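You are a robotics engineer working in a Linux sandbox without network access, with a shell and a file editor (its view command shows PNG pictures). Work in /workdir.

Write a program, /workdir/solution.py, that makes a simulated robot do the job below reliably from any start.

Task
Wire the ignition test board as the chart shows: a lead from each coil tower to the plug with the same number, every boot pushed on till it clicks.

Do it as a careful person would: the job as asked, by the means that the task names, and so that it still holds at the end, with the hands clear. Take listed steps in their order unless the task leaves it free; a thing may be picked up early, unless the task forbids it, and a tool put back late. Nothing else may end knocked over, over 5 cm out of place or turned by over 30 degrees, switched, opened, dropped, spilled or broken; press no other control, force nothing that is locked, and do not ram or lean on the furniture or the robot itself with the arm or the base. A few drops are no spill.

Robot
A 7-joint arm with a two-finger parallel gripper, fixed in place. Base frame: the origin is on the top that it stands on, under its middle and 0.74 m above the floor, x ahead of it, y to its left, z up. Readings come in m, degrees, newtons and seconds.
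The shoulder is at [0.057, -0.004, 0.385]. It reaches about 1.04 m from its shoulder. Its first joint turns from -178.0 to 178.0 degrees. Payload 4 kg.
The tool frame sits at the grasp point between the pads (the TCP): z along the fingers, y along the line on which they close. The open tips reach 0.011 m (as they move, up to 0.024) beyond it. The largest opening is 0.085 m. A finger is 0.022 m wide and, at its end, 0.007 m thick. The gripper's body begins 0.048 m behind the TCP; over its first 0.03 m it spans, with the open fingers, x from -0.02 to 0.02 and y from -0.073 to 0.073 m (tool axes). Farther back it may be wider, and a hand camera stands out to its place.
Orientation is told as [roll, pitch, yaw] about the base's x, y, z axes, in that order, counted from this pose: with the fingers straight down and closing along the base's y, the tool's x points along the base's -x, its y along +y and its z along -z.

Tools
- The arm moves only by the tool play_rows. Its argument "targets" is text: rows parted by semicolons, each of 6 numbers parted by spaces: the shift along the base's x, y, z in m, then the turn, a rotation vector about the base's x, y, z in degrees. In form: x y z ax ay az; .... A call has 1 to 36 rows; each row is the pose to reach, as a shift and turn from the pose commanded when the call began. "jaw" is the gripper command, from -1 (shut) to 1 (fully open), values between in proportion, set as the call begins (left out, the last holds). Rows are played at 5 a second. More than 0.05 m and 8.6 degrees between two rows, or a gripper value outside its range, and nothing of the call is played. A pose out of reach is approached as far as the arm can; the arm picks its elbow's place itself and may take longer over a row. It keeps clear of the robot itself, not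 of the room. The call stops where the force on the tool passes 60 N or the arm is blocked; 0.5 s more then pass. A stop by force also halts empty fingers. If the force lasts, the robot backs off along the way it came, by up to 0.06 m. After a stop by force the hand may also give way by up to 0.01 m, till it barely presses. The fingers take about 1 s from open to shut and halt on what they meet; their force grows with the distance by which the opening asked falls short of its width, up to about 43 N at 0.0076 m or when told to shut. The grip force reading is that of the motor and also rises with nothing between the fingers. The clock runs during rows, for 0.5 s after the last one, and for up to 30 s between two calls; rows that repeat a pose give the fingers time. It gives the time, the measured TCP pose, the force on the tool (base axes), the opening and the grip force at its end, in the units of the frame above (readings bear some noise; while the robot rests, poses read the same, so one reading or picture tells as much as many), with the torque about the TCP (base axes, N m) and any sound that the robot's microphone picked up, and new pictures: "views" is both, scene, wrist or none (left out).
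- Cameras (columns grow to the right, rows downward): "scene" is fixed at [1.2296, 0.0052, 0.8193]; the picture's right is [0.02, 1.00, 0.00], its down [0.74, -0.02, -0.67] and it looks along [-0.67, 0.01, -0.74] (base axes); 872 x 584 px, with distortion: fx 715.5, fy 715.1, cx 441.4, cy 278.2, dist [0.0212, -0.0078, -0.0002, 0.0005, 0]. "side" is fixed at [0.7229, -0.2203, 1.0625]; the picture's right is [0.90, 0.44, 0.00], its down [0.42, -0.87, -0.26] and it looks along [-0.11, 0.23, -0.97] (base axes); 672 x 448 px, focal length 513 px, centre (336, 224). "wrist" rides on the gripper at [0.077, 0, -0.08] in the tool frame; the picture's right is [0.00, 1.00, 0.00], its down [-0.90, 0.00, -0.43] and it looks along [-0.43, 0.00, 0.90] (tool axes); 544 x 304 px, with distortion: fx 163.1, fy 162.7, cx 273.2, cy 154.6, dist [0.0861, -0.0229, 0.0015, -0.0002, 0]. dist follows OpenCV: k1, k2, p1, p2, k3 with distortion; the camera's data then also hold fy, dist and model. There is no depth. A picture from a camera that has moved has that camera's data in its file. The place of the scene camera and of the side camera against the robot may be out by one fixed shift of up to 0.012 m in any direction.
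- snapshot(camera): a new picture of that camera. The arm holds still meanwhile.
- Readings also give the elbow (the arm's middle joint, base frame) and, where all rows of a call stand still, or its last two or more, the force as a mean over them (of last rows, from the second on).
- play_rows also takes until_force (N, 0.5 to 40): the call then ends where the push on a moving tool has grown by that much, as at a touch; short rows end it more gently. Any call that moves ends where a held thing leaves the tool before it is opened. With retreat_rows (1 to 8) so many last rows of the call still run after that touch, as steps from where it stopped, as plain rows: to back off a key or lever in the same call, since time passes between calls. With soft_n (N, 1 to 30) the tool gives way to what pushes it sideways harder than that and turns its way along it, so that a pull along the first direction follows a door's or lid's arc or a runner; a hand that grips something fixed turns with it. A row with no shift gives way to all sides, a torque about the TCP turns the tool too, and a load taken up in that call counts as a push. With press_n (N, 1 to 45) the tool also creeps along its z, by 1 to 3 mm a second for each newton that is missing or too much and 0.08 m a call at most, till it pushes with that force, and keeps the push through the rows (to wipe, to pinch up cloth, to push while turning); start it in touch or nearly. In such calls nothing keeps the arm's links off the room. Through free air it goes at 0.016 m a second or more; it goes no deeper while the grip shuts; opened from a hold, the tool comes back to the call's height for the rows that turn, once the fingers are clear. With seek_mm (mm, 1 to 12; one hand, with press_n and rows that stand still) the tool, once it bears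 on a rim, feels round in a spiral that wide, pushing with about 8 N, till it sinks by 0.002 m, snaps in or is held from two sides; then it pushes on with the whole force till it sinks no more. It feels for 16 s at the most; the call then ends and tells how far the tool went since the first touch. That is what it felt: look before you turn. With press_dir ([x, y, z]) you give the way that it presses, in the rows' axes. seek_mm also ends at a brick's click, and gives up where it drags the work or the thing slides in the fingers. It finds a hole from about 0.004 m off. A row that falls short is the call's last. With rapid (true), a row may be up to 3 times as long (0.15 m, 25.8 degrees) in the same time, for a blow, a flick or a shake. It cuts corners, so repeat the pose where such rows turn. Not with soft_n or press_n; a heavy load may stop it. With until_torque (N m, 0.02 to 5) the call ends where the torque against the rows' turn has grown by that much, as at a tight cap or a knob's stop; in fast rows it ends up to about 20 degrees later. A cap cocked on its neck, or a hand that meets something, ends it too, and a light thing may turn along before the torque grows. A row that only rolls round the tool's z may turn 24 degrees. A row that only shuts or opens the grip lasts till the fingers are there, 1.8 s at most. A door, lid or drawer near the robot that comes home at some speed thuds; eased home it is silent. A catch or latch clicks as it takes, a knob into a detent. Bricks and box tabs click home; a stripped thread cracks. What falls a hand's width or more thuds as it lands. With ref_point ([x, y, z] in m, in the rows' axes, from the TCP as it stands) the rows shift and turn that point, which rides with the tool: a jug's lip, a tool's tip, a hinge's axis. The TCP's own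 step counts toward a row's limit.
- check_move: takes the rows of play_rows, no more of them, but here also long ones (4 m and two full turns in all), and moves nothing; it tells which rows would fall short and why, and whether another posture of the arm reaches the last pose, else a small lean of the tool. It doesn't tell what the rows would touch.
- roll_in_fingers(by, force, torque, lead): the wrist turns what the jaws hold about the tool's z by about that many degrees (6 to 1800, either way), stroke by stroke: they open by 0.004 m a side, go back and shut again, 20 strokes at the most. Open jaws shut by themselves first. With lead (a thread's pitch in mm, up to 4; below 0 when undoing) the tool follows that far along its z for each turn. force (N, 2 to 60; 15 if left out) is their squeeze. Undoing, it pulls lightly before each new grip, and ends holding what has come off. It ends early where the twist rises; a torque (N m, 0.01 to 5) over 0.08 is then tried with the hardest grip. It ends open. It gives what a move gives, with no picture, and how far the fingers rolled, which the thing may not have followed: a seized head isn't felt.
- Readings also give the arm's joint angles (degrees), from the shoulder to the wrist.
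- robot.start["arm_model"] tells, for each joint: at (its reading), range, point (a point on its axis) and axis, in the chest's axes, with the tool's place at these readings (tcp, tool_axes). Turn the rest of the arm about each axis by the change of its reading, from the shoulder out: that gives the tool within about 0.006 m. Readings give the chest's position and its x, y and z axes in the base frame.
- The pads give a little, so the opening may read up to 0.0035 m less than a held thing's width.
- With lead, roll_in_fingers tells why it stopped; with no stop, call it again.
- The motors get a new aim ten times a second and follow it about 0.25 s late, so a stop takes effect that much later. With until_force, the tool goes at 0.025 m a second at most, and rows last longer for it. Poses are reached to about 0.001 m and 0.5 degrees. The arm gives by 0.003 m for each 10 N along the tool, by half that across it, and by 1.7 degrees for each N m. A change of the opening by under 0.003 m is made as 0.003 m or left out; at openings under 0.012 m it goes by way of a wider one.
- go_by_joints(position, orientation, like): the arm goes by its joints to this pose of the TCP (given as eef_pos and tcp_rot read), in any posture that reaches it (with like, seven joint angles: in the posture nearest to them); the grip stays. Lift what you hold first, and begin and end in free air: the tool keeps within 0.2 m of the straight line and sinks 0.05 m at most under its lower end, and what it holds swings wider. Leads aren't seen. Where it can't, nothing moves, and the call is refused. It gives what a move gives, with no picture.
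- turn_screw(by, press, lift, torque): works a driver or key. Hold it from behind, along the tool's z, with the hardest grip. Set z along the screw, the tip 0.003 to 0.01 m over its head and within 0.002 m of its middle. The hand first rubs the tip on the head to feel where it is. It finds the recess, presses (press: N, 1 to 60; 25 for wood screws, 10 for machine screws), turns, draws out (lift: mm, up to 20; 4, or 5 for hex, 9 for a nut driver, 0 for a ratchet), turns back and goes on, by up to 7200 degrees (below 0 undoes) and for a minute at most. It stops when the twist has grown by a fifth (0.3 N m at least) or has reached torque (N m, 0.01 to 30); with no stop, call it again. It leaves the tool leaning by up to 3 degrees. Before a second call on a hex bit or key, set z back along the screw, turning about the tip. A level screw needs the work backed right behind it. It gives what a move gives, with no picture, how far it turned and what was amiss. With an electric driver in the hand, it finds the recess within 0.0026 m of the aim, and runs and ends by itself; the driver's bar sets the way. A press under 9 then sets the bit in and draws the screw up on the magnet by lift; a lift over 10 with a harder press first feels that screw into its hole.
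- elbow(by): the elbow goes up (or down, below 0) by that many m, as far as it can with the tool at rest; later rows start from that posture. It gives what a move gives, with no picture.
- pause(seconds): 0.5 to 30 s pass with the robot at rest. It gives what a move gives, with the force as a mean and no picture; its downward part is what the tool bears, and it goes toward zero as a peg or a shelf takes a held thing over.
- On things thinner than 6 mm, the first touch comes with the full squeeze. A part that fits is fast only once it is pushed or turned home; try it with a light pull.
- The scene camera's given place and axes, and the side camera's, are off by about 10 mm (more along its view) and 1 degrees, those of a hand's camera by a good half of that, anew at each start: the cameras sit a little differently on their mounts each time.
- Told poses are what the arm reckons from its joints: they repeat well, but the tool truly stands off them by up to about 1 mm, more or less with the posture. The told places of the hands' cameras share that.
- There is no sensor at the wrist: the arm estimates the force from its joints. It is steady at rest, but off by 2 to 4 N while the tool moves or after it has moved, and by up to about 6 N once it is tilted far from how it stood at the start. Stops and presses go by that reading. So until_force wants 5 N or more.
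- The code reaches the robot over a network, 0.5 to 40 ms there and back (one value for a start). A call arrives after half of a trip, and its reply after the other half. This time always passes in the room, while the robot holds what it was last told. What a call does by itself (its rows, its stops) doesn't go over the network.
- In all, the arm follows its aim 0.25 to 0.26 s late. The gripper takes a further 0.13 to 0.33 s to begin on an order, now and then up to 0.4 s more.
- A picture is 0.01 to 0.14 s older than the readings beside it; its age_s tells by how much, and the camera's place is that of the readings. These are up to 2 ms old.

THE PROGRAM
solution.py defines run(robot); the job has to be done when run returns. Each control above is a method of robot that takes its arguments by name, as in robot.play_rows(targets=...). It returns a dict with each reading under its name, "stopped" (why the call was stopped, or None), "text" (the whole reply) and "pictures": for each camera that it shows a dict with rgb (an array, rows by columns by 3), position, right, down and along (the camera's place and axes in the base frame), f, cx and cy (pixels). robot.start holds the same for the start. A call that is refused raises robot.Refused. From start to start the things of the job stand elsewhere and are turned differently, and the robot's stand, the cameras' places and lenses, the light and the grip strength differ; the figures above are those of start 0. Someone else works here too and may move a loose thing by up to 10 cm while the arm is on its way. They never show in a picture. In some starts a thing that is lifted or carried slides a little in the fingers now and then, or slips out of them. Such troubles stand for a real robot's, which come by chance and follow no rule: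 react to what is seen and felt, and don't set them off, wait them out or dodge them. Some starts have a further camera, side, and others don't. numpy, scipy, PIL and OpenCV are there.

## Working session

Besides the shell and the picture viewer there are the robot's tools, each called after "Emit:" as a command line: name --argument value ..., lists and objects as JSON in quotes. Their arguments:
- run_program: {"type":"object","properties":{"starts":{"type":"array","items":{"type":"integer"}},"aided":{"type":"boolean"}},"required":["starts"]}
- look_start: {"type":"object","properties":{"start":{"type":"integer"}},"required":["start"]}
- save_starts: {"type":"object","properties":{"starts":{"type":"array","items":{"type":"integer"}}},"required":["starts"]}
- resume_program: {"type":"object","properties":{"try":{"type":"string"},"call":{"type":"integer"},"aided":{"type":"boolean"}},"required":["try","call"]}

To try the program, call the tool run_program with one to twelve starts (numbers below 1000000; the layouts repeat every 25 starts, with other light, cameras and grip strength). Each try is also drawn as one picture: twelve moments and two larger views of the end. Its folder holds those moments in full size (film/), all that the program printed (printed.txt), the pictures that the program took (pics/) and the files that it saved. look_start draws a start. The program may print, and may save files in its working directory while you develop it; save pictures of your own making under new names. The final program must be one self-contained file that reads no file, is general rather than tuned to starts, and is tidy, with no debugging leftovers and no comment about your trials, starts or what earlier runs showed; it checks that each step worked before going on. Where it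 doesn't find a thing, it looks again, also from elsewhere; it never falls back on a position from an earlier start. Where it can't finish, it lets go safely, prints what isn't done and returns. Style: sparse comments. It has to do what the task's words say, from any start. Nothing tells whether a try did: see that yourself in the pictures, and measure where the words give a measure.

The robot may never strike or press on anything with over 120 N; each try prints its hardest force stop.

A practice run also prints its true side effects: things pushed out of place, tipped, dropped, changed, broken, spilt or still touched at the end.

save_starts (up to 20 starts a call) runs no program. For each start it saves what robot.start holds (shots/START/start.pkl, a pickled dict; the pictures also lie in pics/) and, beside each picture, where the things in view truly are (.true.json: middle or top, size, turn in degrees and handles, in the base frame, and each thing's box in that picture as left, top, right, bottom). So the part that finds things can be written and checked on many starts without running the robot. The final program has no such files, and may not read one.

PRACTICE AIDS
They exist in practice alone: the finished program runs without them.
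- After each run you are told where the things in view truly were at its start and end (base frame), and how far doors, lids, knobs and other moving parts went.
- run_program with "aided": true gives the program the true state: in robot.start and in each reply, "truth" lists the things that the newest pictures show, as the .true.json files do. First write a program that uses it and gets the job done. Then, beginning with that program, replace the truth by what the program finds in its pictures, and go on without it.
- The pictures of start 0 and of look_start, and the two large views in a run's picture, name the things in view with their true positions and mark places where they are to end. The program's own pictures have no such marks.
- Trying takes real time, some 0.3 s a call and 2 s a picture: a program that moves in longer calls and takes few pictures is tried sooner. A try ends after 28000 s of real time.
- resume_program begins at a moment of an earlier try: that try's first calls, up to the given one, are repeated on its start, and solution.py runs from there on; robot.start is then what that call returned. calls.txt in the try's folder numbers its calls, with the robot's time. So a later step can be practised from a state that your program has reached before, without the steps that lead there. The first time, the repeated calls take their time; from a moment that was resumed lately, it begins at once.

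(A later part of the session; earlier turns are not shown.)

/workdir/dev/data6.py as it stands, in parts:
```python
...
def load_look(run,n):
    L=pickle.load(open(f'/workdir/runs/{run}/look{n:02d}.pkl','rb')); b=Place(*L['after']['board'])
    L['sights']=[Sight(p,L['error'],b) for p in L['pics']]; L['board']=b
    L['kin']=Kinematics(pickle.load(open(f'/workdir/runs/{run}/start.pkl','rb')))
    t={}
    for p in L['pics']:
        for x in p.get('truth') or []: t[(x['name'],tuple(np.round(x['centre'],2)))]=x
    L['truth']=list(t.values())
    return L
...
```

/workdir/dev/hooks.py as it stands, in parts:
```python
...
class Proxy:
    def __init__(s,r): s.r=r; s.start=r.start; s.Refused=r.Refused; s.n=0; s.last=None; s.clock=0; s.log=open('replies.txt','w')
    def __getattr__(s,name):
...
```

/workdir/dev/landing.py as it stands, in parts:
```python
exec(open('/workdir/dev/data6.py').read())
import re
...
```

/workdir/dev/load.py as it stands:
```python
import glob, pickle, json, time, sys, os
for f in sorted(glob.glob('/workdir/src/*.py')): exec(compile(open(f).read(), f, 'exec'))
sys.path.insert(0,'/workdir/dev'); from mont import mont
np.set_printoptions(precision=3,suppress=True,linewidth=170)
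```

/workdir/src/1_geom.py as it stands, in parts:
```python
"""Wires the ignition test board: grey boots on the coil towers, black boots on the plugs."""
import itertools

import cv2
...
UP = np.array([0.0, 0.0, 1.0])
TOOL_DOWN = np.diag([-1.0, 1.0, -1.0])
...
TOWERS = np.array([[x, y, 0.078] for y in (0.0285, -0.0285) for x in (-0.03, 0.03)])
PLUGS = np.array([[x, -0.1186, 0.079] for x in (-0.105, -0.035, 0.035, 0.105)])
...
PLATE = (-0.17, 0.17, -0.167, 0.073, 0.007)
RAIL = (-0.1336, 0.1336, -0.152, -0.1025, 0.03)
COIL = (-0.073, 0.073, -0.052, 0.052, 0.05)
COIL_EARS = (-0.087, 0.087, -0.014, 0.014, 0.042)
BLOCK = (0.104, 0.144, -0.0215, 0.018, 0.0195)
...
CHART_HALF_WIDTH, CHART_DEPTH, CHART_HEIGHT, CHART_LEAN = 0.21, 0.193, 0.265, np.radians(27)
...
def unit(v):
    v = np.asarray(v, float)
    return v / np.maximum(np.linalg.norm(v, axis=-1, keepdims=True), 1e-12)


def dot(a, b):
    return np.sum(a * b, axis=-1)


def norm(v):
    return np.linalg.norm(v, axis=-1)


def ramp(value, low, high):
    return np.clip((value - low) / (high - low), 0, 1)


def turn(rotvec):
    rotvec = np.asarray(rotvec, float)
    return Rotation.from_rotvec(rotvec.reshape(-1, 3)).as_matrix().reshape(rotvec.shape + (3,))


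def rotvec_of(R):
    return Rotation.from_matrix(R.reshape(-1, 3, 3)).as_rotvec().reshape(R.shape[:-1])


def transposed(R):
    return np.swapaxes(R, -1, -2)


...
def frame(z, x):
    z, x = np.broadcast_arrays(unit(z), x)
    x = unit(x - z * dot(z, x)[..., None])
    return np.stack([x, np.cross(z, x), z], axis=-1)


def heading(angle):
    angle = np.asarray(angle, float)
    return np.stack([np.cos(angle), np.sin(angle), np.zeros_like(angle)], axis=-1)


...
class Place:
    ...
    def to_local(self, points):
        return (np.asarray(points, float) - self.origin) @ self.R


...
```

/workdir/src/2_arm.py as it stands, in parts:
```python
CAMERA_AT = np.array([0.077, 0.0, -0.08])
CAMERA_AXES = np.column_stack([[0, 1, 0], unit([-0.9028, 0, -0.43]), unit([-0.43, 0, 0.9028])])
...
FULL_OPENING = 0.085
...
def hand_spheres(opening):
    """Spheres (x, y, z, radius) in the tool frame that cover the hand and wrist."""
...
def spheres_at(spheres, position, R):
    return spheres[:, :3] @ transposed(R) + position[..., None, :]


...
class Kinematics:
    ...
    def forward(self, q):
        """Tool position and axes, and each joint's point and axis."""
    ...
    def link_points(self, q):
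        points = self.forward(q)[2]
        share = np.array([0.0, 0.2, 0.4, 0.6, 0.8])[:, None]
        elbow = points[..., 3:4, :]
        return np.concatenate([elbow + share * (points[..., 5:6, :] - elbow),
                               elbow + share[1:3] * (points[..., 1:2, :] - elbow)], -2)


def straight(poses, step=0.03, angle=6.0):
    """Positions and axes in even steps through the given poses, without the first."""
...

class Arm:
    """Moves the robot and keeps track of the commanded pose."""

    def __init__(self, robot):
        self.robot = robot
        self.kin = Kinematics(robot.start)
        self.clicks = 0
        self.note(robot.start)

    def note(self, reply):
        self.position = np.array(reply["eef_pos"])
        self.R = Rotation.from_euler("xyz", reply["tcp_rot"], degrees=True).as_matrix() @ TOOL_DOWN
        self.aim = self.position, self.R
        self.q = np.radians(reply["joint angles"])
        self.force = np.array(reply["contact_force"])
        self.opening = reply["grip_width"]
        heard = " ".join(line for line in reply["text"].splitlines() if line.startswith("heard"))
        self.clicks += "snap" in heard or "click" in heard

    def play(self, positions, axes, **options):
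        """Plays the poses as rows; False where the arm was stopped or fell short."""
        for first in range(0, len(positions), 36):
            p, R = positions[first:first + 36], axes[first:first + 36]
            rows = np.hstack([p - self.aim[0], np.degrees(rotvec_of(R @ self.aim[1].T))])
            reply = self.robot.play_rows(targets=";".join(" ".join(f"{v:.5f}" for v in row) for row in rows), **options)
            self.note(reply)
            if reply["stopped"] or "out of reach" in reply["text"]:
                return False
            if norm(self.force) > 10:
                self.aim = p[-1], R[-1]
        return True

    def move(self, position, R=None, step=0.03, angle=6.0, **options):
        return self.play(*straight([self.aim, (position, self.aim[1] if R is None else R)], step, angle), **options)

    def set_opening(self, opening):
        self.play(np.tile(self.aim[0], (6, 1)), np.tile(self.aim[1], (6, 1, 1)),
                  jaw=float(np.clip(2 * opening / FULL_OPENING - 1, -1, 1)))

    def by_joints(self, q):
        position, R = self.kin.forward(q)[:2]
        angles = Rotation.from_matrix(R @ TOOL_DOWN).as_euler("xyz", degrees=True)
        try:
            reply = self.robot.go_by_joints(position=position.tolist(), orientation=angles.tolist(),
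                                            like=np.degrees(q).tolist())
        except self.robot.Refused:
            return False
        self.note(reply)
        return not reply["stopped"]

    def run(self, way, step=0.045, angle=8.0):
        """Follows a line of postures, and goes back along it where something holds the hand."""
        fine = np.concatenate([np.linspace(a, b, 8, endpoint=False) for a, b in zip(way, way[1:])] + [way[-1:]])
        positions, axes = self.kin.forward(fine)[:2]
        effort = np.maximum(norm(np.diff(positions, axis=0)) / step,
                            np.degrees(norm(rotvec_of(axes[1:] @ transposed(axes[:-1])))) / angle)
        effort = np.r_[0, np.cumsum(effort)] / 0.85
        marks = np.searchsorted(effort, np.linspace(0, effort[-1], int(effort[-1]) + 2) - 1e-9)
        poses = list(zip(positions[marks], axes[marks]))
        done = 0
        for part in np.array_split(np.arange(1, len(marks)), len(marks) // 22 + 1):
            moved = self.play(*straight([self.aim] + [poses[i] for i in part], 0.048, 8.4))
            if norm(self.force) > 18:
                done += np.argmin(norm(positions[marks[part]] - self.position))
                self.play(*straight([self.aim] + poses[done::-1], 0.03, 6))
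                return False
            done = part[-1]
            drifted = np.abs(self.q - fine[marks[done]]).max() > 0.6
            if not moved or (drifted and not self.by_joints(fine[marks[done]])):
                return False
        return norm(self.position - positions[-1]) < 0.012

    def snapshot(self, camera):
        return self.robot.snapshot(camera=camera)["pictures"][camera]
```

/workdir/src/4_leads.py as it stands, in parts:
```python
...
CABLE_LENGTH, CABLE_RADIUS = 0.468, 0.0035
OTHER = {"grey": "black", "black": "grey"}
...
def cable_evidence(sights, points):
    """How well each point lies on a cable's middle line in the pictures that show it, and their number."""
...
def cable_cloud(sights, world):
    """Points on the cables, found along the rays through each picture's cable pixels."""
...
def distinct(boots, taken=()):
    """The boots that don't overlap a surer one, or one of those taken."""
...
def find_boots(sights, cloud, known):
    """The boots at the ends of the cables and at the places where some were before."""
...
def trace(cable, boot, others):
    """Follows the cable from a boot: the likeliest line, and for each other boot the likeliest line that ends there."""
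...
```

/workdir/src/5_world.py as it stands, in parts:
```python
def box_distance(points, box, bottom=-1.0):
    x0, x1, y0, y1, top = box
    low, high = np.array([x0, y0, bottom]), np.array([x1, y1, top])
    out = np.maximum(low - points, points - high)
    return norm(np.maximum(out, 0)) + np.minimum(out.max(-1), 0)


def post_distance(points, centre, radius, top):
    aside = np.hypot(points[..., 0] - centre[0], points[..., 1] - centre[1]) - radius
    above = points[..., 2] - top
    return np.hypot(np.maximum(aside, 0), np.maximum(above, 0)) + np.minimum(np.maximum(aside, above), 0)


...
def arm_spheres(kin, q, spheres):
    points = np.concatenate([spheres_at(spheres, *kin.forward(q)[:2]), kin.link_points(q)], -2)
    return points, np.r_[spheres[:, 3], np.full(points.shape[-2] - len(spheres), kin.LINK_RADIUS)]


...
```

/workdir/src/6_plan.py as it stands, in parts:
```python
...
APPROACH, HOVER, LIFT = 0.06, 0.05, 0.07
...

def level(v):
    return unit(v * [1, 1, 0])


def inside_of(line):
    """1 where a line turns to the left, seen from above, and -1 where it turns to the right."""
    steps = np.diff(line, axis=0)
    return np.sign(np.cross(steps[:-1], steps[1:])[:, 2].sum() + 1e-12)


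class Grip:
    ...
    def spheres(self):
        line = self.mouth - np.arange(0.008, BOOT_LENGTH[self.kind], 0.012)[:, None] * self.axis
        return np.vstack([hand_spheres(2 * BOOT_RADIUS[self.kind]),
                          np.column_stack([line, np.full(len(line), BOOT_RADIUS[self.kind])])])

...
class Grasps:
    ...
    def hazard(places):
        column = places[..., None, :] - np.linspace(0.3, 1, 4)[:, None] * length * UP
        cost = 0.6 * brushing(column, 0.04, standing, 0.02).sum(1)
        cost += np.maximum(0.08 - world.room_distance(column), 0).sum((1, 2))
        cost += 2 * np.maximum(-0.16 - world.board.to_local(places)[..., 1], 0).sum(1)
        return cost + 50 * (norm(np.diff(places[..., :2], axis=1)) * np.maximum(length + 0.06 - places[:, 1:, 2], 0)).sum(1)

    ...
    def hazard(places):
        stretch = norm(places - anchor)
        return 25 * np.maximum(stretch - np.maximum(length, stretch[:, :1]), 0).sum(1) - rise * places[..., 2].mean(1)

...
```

```bash
cd /workdir && grep -l "robot's body" runs/0*/replies.txt; f=$(grep -l "robot's body" runs/010*/replies.txt | head -1); grep -B14 -m1 "robot's body" $f | cut -c1-200; python3 - <<'E'
exec(open('/workdir/dev/data6.py').read())
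import re
for f in sorted(glob.glob('runs/0*/replies.txt')):
    T=open(f).read().split('\n#')
    seen=set()
    for t in T:
        if "robot's body" in t:
            q=np.radians(eval(re.search(r'joint angles: (\[.*?\])',t).group(1)))
            key=tuple(np.round(q,1))
            if key in seen: continue
            seen.add(key)
            kin=Kinematics(pickle.load(open(f.replace('replies.txt','start.pkl'),'rb')))
            pts,r=arm_spheres(kin,q,hand_spheres(.04))
            g=np.array([(box_distance(pts,(-0.1, 0.125, -0.125, 0.21, 0.105),0.06)-r).min(),(post_distance(pts,(0,0),.1,.07)-r).min(),(post_distance(pts,(.06,0),.055,.45)-r).min(),(post_distance(pts,(-.055,.17),.04,2)-r).min()])
            print(f[5:16],t[:22].replace('\n',' '),np.degrees(q).round(),(g*100).round(1),kin.forward(q)[0].round(2),kin.forward(q)[1][:,2].round(1))
E
python3 -c "
import pickle;s=pickle.load(open('/workdir/runs/010_start0/start.pkl','rb'));print(s['arm_model']['range'])"
```

```text
runs/009_start0/replies.txt
runs/010_start1/replies.txt
joints allow a turn about the tool's z of: [10.0, -20.0]
chest position: [0.0001, -0.0, 0.3848]
chest axes: [[1.0, 0.0, 0.0], [0.0, 1.0, 0.0], [0.0, 0.0, 1.0]]
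stops so far: 1
#262 play_rows {'targets': 5}
clock: 489.3
eef_pos: [0.1763, 0.1507, 0.058]
tcp_rot: [-52.9, 43.6, 35.0]
contact_force: [1.4, 2.4, -2.7]
ft_torque: [-0.11, 0.09, 0.03]
grip_width: 0.0151
grasp_force: 30.1
joint angles: [78.4, 73.3, -1.2, 100.9, 18.5, 69.9, 140.8]
elbow: [0.1461, 0.394, 0.5062]
out of reach, approached as far as the arm can: row 2 (row 2: the arm would meet the robot's body; short by 0.009 m and 0.0 degrees)
009_start0/ 628 play_rows {'target [   7.   68.   26.  127.  -14.   40. -146.] [-0.8  2.7  2.5 24.5] [ 0.14 -0.09  0.06] [-0.8 -0.1 -0.6]
010_start1/ 262 play_rows {'target [ 78.  73.  -1. 101.  18.  70. 141.] [-0.1 10.1 10.6  9.1] [0.18 0.15 0.06] [ 0.1 -0.9 -0.4]
010_start1/ 331 play_rows {'target [ 63.  77. -23. 101.  36.  79. 122.] [-0.  10.1 10.4 11.4] [0.18 0.15 0.06] [ 0.1 -0.9 -0.4]
[[-175.0, 175.0], [-126.0, 126.0], [-175.0, 175.0], [2.0, 145.0], [-175.0, 175.0], [-117.0, 117.0], [-175.0, 175.0]]
```

```bash
cd /workdir
python3 - <<'E'
import re
s=open('src/1_geom.py').read()
s=s.replace('import itertools\n','import copy\nimport itertools\nfrom collections import namedtuple\n')
s=s.replace('''def ramp(value''','''def level(v):
    return unit(v * [1, 1, 0])


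def over(value):
    return np.maximum(value, 0)


def ramp(value''')
open('src/1_geom.py','w').write(s)
s=open('src/2_arm.py').read()
s=s[:s.index('class Arm:')]+'''class Arm:
    """Moves the robot, keeps track of the commanded pose and counts the sounds."""

    def __init__(self, robot):
        self.robot = robot
        self.kin = Kinematics(robot.start)
        self.clicks = self.pops = 0
        self.note(robot.start)

    def note(self, reply):
        self.position = np.array(reply["eef_pos"])
        self.R = Rotation.from_euler("xyz", reply["tcp_rot"], degrees=True).as_matrix() @ TOOL_DOWN
        self.aim = self.position, self.R
        self.q = np.radians(reply["joint angles"])
        self.force = np.array(reply["contact_force"])
        self.opening = reply["grip_width"]
        self.stopped = bool(reply.get("stopped"))
        heard = " ".join(line for line in reply["text"].splitlines() if line.startswith("heard"))
        self.clicks += "snap" in heard or "click" in heard
        self.pops += "pop" in heard

    def play(self, positions, axes, **options):
        """Plays the poses as rows; False where the arm was stopped or fell short."""
        for first in range(0, len(positions), 36):
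            p, R = positions[first:first + 36], axes[first:first + 36]
            rows = np.hstack([p - self.aim[0], np.degrees(rotvec_of(R @ self.aim[1].T))])
            reply = self.robot.play_rows(targets=";".join(" ".join(f"{v:.5f}" for v in row) for row in rows), **options)
            self.note(reply)
            if self.stopped or "out of reach" in reply["text"]:
                return False
            if norm(self.force) > 10 and "press_n" not in options:
                self.aim = p[-1], R[-1]
        return True

    def move(self, position, R=None, step=0.03, angle=6.0, **options):
        return self.play(*straight([self.aim, (position, self.aim[1] if R is None else R)], step, angle), **options)

    def stand(self, rows, **options):
        self.play(np.tile(self.aim[0], (rows, 1)), np.tile(self.aim[1], (rows, 1, 1)), **options)

    def set_opening(self, opening):
        self.stand(6, jaw=float(np.clip(2 * opening / FULL_OPENING - 1, -1, 1)))

    def take_posture(self, goal):
        """Goes by the joints to a posture with about the present tool pose, in steps that keep the tool near it."""
        position, R = self.kin.forward(goal)[:2]
        angles = Rotation.from_matrix(R @ TOOL_DOWN).as_euler("xyz", degrees=True)
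        for q in np.linspace(self.q, goal, 2 + int(np.abs(goal - self.q).max() / 0.4))[1:]:
            like = np.degrees(self.kin.follow(q, position, R)[0])
            try:
                self.note(self.robot.go_by_joints(position=position.tolist(), orientation=angles.tolist(),
                                                  like=like.tolist()))
            except self.robot.Refused:
                return False
            if self.stopped:
                return False
        return True

    def follow(self, way, step, angle):
        """Follows a line of postures; True if to its end, and the part of it that was covered."""
        fine = np.concatenate([np.linspace(a, b, 8, endpoint=False) for a, b in zip(way, way[1:])] + [way[-1:]])
        positions, axes = self.kin.forward(fine)[:2]
        effort = np.maximum(norm(np.diff(positions, axis=0)) / step,
                            np.degrees(norm(rotvec_of(axes[1:] @ transposed(axes[:-1])))) / angle)
        effort = np.r_[0, np.cumsum(effort)] / 0.85
        marks = np.searchsorted(effort, np.linspace(0, effort[-1], int(effort[-1]) + 2) - 1e-9)
        way, positions, axes = fine[marks], positions[marks], axes[marks]
        done, last, pops = 0, len(way) - 1, self.pops
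        while done < last:
            part = np.array_split(np.arange(done + 1, last + 1), (last - done) // 15 + 1)[0]
            moved = self.play(*straight([self.aim, *zip(positions[part], axes[part])], 0.048, 8.4))
            miss = norm(positions[part] - self.position) + 0.2 * norm(rotvec_of(axes[part] @ self.R.T))
            done = part[-1] if moved else part[miss.argmin()]
            if self.stopped or norm(self.force) > 14 or self.pops > pops or miss.min() > 0.06:
                return False, way[:done + 1]
            drifted = np.abs(self.q - way[done]).max() > 0.3
            if (drifted or not moved) and not self.take_posture(way[done]):
                return False, way[:done + 1]
        return True, way

    def run(self, way, step=0.045, angle=8.0):
        """Follows a line of postures, and goes back to its beginning where it cannot get through."""
        through, covered = self.follow(way, step, angle)
        if not through:
            self.follow(covered[::-1], 0.03, 6.0)
        return through

    def snapshot(self, camera):
        return self.robot.snapshot(camera=camera)["pictures"][camera]
'''
open('src/2_arm.py','w').write(s)
E
cat > src/5_world.py <<'E'
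def box_distance(points, box, bottom=-1.0):
    x0, x1, y0, y1, top = box
    low, high = np.array([x0, y0, bottom]), np.array([x1, y1, top])
    out = np.maximum(low - points, points - high)
    return norm(over(out)) + np.minimum(out.max(-1), 0)


def post_distance(points, centre, radius, top):
    aside = np.hypot(points[..., 0] - centre[0], points[..., 1] - centre[1]) - radius
    above = points[..., 2] - top
    return np.hypot(over(aside), over(above)) + np.minimum(np.maximum(aside, above), 0)


def segment_distance(points, a, b):
    share = np.clip(dot(points - a, b - a) / dot(b - a, b - a), 0, 1)
    return norm(points - a - share[..., None] * (b - a))


def blocks_distance(local):
    return np.min([box_distance(local, box) for box in (RAIL, COIL, COIL_EARS, BLOCK)], axis=0)


class World:
    """What is known of the bench: the board, the chart, the boots and the cables."""

    def __init__(self, board, shoulder):
        self.board, self.shoulder = board, shoulder
        self.chart = None
        self.loose, self.seated = [], {}
        self.lines, self.partner = {}, {}
        self.set_cloud(np.zeros((0, 3)))

    @property
    def near(self):
        """The way along the board toward the robot's side."""
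        return self.board.R[:, 0] * np.sign(self.board.to_local(self.shoulder)[0])

    @property
    def back(self):
        return self.board.R[:, 1]

    def set_cloud(self, points):
        self.cloud, self.cable, self.arches = points, cKDTree(points), cKDTree(points[points[:, 2] > 0.06])

    def update(self, sights):
        """Replaces what was known of the part of the bench that these pictures show."""
        evidence, count = cable_evidence(sights, self.cloud)
        fresh = cable_cloud(sights, self)
        stays = (count < 2.2) | (evidence > 0.45)
        if len(fresh):
            stays &= cKDTree(fresh).query(self.cloud)[0] > 0.006
        self.set_cloud(np.vstack([self.cloud[stays], fresh]))
        seated = list(self.seated.values())
        found = distinct(filter(self.may_rest, find_boots(sights, fresh, self.loose)), seated)
        unseen = [b for b in self.loose if b.shown(sights) < 2.2 or b.evidence(sights) > 0.5]
        self.loose = found + distinct(unseen, seated + found)
        self.pair_up()
        self.drop_ghosts()

    def may_rest(self, boot):
        points = self.board.to_local([boot.mouth, boot.middle, boot.tail])
        return min(points[:, 2].min(), blocks_distance(points).min()) > 0.002 and self.room_distance(boot.middle) > 0

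    def pair_up(self):
        """Traces the leads; each boot gets its cable's line and, where that was followed through, its partner."""
        wired = {b: self.seated.get((OTHER[kind], number)) for (kind, number), b in self.seated.items()}
        unwired = self.loose + [b for b, mate in wired.items() if mate is None]
        self.lines, self.partner, links = {}, {}, []
        for boot in self.loose + list(wired):
            others = [b for b in unwired if b.kind != boot.kind] if boot in unwired else [wired[boot]]
            self.lines[boot], joined = trace(self.cable, boot, others)
            links += [(cost, boot, other, line) for other, (cost, line) in joined.items() if cost < 90]
        for _, boot, other, line in sorted(links, key=lambda link: link[0]):
            if boot not in self.partner and other not in self.partner:
                self.partner[boot], self.partner[other] = other, boot
                self.lines[boot], self.lines[other] = line, line[::-1]

    def drop_ghosts(self):
        """Forgets points in the air that belong to no lead."""
        traced = cKDTree(np.vstack([np.zeros((0, 3)), *self.lines.values()]))
        real = (self.cloud[:, 2] < 0.07) | (traced.query(self.cloud)[0] < 0.02)
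        for boot in self.seated.values():
            real |= norm(self.cloud - boot.tail - 0.06 * UP) < (0.17 if boot in self.partner else 0.28)
        self.set_cloud(self.cloud[real])

    def without(self, line, boots=()):
        """The same bench with a stretch of cable and some boots left out."""
        rest = copy.copy(self)
        rest.set_cloud(self.cloud[cKDTree(line).query(self.cloud)[0] > np.where(self.cloud[:, 2] > 0.03, 0.011, 0.0065)])
        rest.loose = [b for b in self.loose if b not in boots]
        return rest

    def lifted(self, boot):
        return self.without(self.lines[boot], [boot, self.partner.get(boot)])

    def covered(self, boot):
        """From 0 to 1, how surely another lead lies across this one."""
        own, most = self.lines[boot], 0
        for other, line in self.lines.items():
            offset = np.vstack([line, other.middle, other.mouth])[:, None] - own
            rises = offset[(norm(offset[..., :2]) < 0.01) & (np.abs(offset[..., 2]) < 0.03), 2]
            if other not in (boot, self.partner.get(boot)) and len(rises):
                most = max(most, ramp(rises.mean(), 0, 0.004))
        return most

    def is_far(self, boot):
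        return (boot.middle - self.board.origin) @ self.near < 0

    def expect_arch(self, a, b):
        """Adds the cable that should now stand between two points."""
        angle = np.linspace(0, np.pi, 40)[:, None]
        height = 0.85 * np.sqrt(max(CABLE_LENGTH ** 2 - dot(b - a, b - a), 0)) / 2
        arch = a + (b - a) * (1 - np.cos(angle)) / 2 + height * np.sin(angle) * UP
        self.set_cloud(np.vstack([self.cloud, arch]))

    def board_distance(self, points):
        local = self.board.to_local(points)
        distance = box_distance(local, PLATE[:4] + (0.08,))
        near = distance < 0.05
        p = local[near]
        parts = [box_distance(p, PLATE), blocks_distance(p)]
        nearest = np.column_stack([np.abs(np.abs(p[:, 0]) - 0.07), p[:, 1:]])
        parts += [post_distance(nearest, (0.035, PLUGS[0, 1]), *size) for size in ((0.0095, 0.046), (0.0053, 0.079))]
        parts += [post_distance(np.abs(p), TOWERS[1], *size) for size in ((0.0115, 0.057), (0.007, 0.078))]
        distance[near] = np.min(parts, axis=0)
        return distance

    def room_distance(self, points):
        """Distance from the chart, the wall behind it and the robot's own stand."""
        if self.chart is None:
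            chart = box_distance(self.board.to_local(points), (-0.36, 0.36, 0.1, 0.5, 0.28))
        else:
            p = self.chart.to_local(points)
            face = p[..., 2] * np.sin(CHART_LEAN) - p[..., 1] * np.cos(CHART_LEAN)
            box = box_distance(p, (-CHART_HALF_WIDTH, CHART_HALF_WIDTH, 0, CHART_DEPTH, CHART_HEIGHT))
            chart = np.maximum(face, box) - 0.006
        wall = 0.36 - self.board.to_local(points)[..., 1]
        return np.min([chart, wall, box_distance(points, (-0.1, 0.125, -0.125, 0.21, 0.105), 0.06),
                       post_distance(points, (0, 0), 0.1, 0.07), post_distance(points, (0.06, 0), 0.055, 0.45),
                       post_distance(points, (-0.055, 0.17), 0.04, 2.0)], axis=0)

    def boot_distance(self, points):
        distance = np.ones(points.shape[:-1])
        low = points[..., 2] < 0.25
        p, nearest = points[low], distance[low]
        for boot in self.loose + list(self.seated.values()):
            near = np.abs(p - boot.middle).max(-1) < 0.13
            nearest[near] = np.minimum(nearest[near], boot.distance(p[near]))
        distance[low] = nearest
        return distance

    def gaps(self, points, radii):
        """Gap between each sphere and the hard things."""
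        return np.min([points[..., 2], self.board_distance(points), self.room_distance(points) - 0.004,
                       self.boot_distance(points)], axis=0) - radii

    def ground_cost(self, points):
        """How bad each point of the bench is as a place for a boot that is to be picked up again."""
        local = self.board.to_local(points)
        reach = norm((points - self.shoulder)[..., :2])
        room = np.min([blocks_distance(local * [1, 1, 0]), self.room_distance(points + 0.07 * UP) - 0.02,
                       self.boot_distance(points + 0.01 * UP) + 0.01], axis=0)
        cost = 20 * over(0.25 - reach) + 30 * over(reach - 0.58) + 70 * over(0.055 - room)
        cost += 15 * over(-0.15 - local[..., 1]) + 25 * over(0.025 - self.cable.query(points)[0])
        on_bench = (local[..., 1] > -0.185) & (np.abs(local[..., 0]) < 0.52)
        return np.where(on_bench & (room > 0.02) & (reach < 0.68), cost, np.inf)


def brushing(points, radii, cable, margin):
    """How badly each set of spheres gets into the cables."""
    depth = margin + radii + CABLE_RADIUS - cable.query(points, distance_upper_bound=0.06 + margin)[0]
    depth = np.clip(depth, 0, margin + 0.025)
    return (depth + 25 * over(depth - margin) ** 2).sum(-1)


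def arm_spheres(kin, q, spheres):
    points = np.concatenate([spheres_at(spheres, *kin.forward(q)[:2]), kin.link_points(q)], -2)
    return points, np.r_[spheres[:, 3], np.full(points.shape[-2] - len(spheres), kin.LINK_RADIUS)]


def along(world, kin, q, stations, R, spheres, least):
    """From each posture, the postures through a row of tool positions, and their cost; infinite where blocked."""
    postures, cost = [], 0
    for position in stations:
        q, error = kin.follow(q, position, R, 6)
        points, radii = arm_spheres(kin, q, spheres)
        free = (error < 0.002) & (world.gaps(points, radii).min(-1) > least)
        cost = cost + np.where(free, kin.strain(q) / len(stations), np.inf) + 6 * brushing(points, radii, world.cable, 0.008)
        postures.append(q)
    return np.stack(postures, -2), cost


def best_way(world, kin, start, goal, spheres, heights, hazard=None):
    """The cost and the postures of the best of a family of ways between two postures."""
    share = np.linspace(0, 1, 25)
    lifts = ramp(np.minimum(share, 1 - share), 0, 0.22)[:, None]
    seeds, places = [], []
    for progress in (share[:, None], ramp(share, 0.14, 0.86)[:, None]):
        line = start + progress * (goal - start)
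        curved, axes = kin.forward(line)[:2]
        asides = 0, -0.09 * world.back, 0.09 * world.back, 0.12 * world.near, -0.1 * axes[..., 2]
        for base, aside, height in itertools.product((curved, curved[0] + progress * (curved[-1] - curved[0])),
                                                     asides, heights):
            seeds.append(line)
            places.append(base + lifts * (aside + over(height - (base + aside)[:, 2:]) * UP))
    seeds, places = np.array(seeds), np.array(places)
    axes = kin.forward(seeds)[1]
    q, error = kin.follow(seeds, places, axes, 5)
    jumps = np.abs(np.diff(q, axis=1)).max((1, 2))
    good = (error.max(1) < 0.004) & (jumps < 0.25 + np.abs(goal - start).max() / 10)
    q, places, axes = q[good], places[good], axes[good]
    costs = norm(np.diff(places, axis=1)).sum(1) + 2 * np.minimum(kin.strain(q), 3).mean(1)
    if hazard:
        costs += hazard(places, axes)
    best = np.inf, None
    ends = np.linspace(0, 1, 2 * len(share) - 1)
    for i in np.argsort(costs):
        if costs[i] > best[0] - 0.15:
            break
        way = np.vstack([np.stack([q[i, :-1], (q[i, :-1] + q[i, 1:]) / 2], 1).reshape(-1, 7), goal])
        points, radii = arm_spheres(kin, way, spheres)
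        cost = costs[i] + 5 * brushing(points, radii, world.cable, 0.015).sum()
        if cost < best[0]:
            gap = world.gaps(points, radii).min(-1)
            allowed = np.minimum(gap[0] + 0.08 * ends, gap[-1] + 0.08 * ends[::-1]) - 0.003
            cost += 3 * over(np.minimum(allowed, 0.04) - gap).sum()
            if cost < best[0] and np.all(gap >= np.minimum(allowed, 0.015)):
                best = cost, way
    return best


def free_way(world, arm, goal):
    return best_way(world, arm.kin, arm.q, goal, hand_spheres(arm.opening), (0, 0.17, 0.25, 0.33, 0.4, 0.48))


def viewpoints(world, arm, random, patch, earlier, rolled, keep_out):
    """Postures from which the hand camera sees a patch (centre, radius, distance, facing) unlike the earlier ones."""
    centre, radius, distance, facing = patch
    count, kin = 3000, arm.kin
    plane = frame(facing, world.board.R[:, 0])
    targets = centre + radius * np.vstack([np.zeros(3), heading(np.arange(6) * np.pi / 3)]) @ plane.T
    slant = np.radians(65) * np.sqrt(random.random((count, 1)))
    away = (np.sin(slant) * heading(random.uniform(0, 2 * np.pi, count)) + np.cos(slant) * UP) @ plane.T
    stretch = random.uniform(0.85, 1.6, count)
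    eyes = centre + away * distance * stretch[:, None]
    camera = frame(-away + random.normal(0, 0.3, (count, 3)), heading(random.uniform(0, 2 * np.pi, count)))
    camera[::2] = turn(random.normal(0, 0.25, (count // 2, 3))) @ arm.R @ CAMERA_AXES
    local = (targets - eyes[:, None]) @ camera
    x, y = np.moveaxis(local[..., :2] / np.maximum(local[..., 2:], 1e-3), -1, 0)
    shown = (np.abs(x) < 1.3) & (y > -0.8) & (y < np.where(np.abs(x) < 0.25, 0.5, 0.18))
    rays = targets + np.linspace(0.15, 0.9, 8)[:, None, None, None] * (eyes[:, None] - targets)
    shown &= np.all(world.room_distance(rays) > np.minimum(world.room_distance(targets), 0.005), axis=0)
    axes = camera @ CAMERA_AXES.T
    positions = eyes - axes @ CAMERA_AT
    cost = 5 * (1 - shown.mean(1)) + 3 * stretch + 0.8 * slant[:, 0] ** 2
    cost += np.maximum(0.8 * norm(rotvec_of(axes @ arm.R.T)), 2.5 * norm(positions - arm.position))
    for view in earlier:
        cost += 6 * np.exp(-(norm(away - unit(view.position - centre)) / 0.38) ** 2)
        cost += rolled * np.exp(-(norm(camera[..., 0] - view.R[:, 0]) / 0.6) ** 2)
    keep = shown[:, 0] & (shown.mean(1) > 0.5)
    q, strain = kin.postures(positions[keep], axes[keep])
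    cost = np.where(strain < 1.2, cost[keep, None] + strain + 0.3 * norm(q - arm.q), np.inf)
    q, cost = q[np.arange(len(q)), cost.argmin(1)], cost.min(1, initial=np.inf)
    order = np.argsort(cost)[:np.isfinite(cost).sum()]
    for first in range(0, len(order), 100):
        batch = q[order[first:first + 100]]
        points, radii = arm_spheres(kin, batch, hand_spheres(FULL_OPENING))
        free = (world.gaps(points, radii).min(-1) > 0.04) & (brushing(points, radii, world.cable, 0.03) == 0)
        if keep_out:
            free &= (box_distance(world.board.to_local(points), keep_out) - radii).min(-1) > 0
        yield from batch[free]
E
```

```text
(no output)
```

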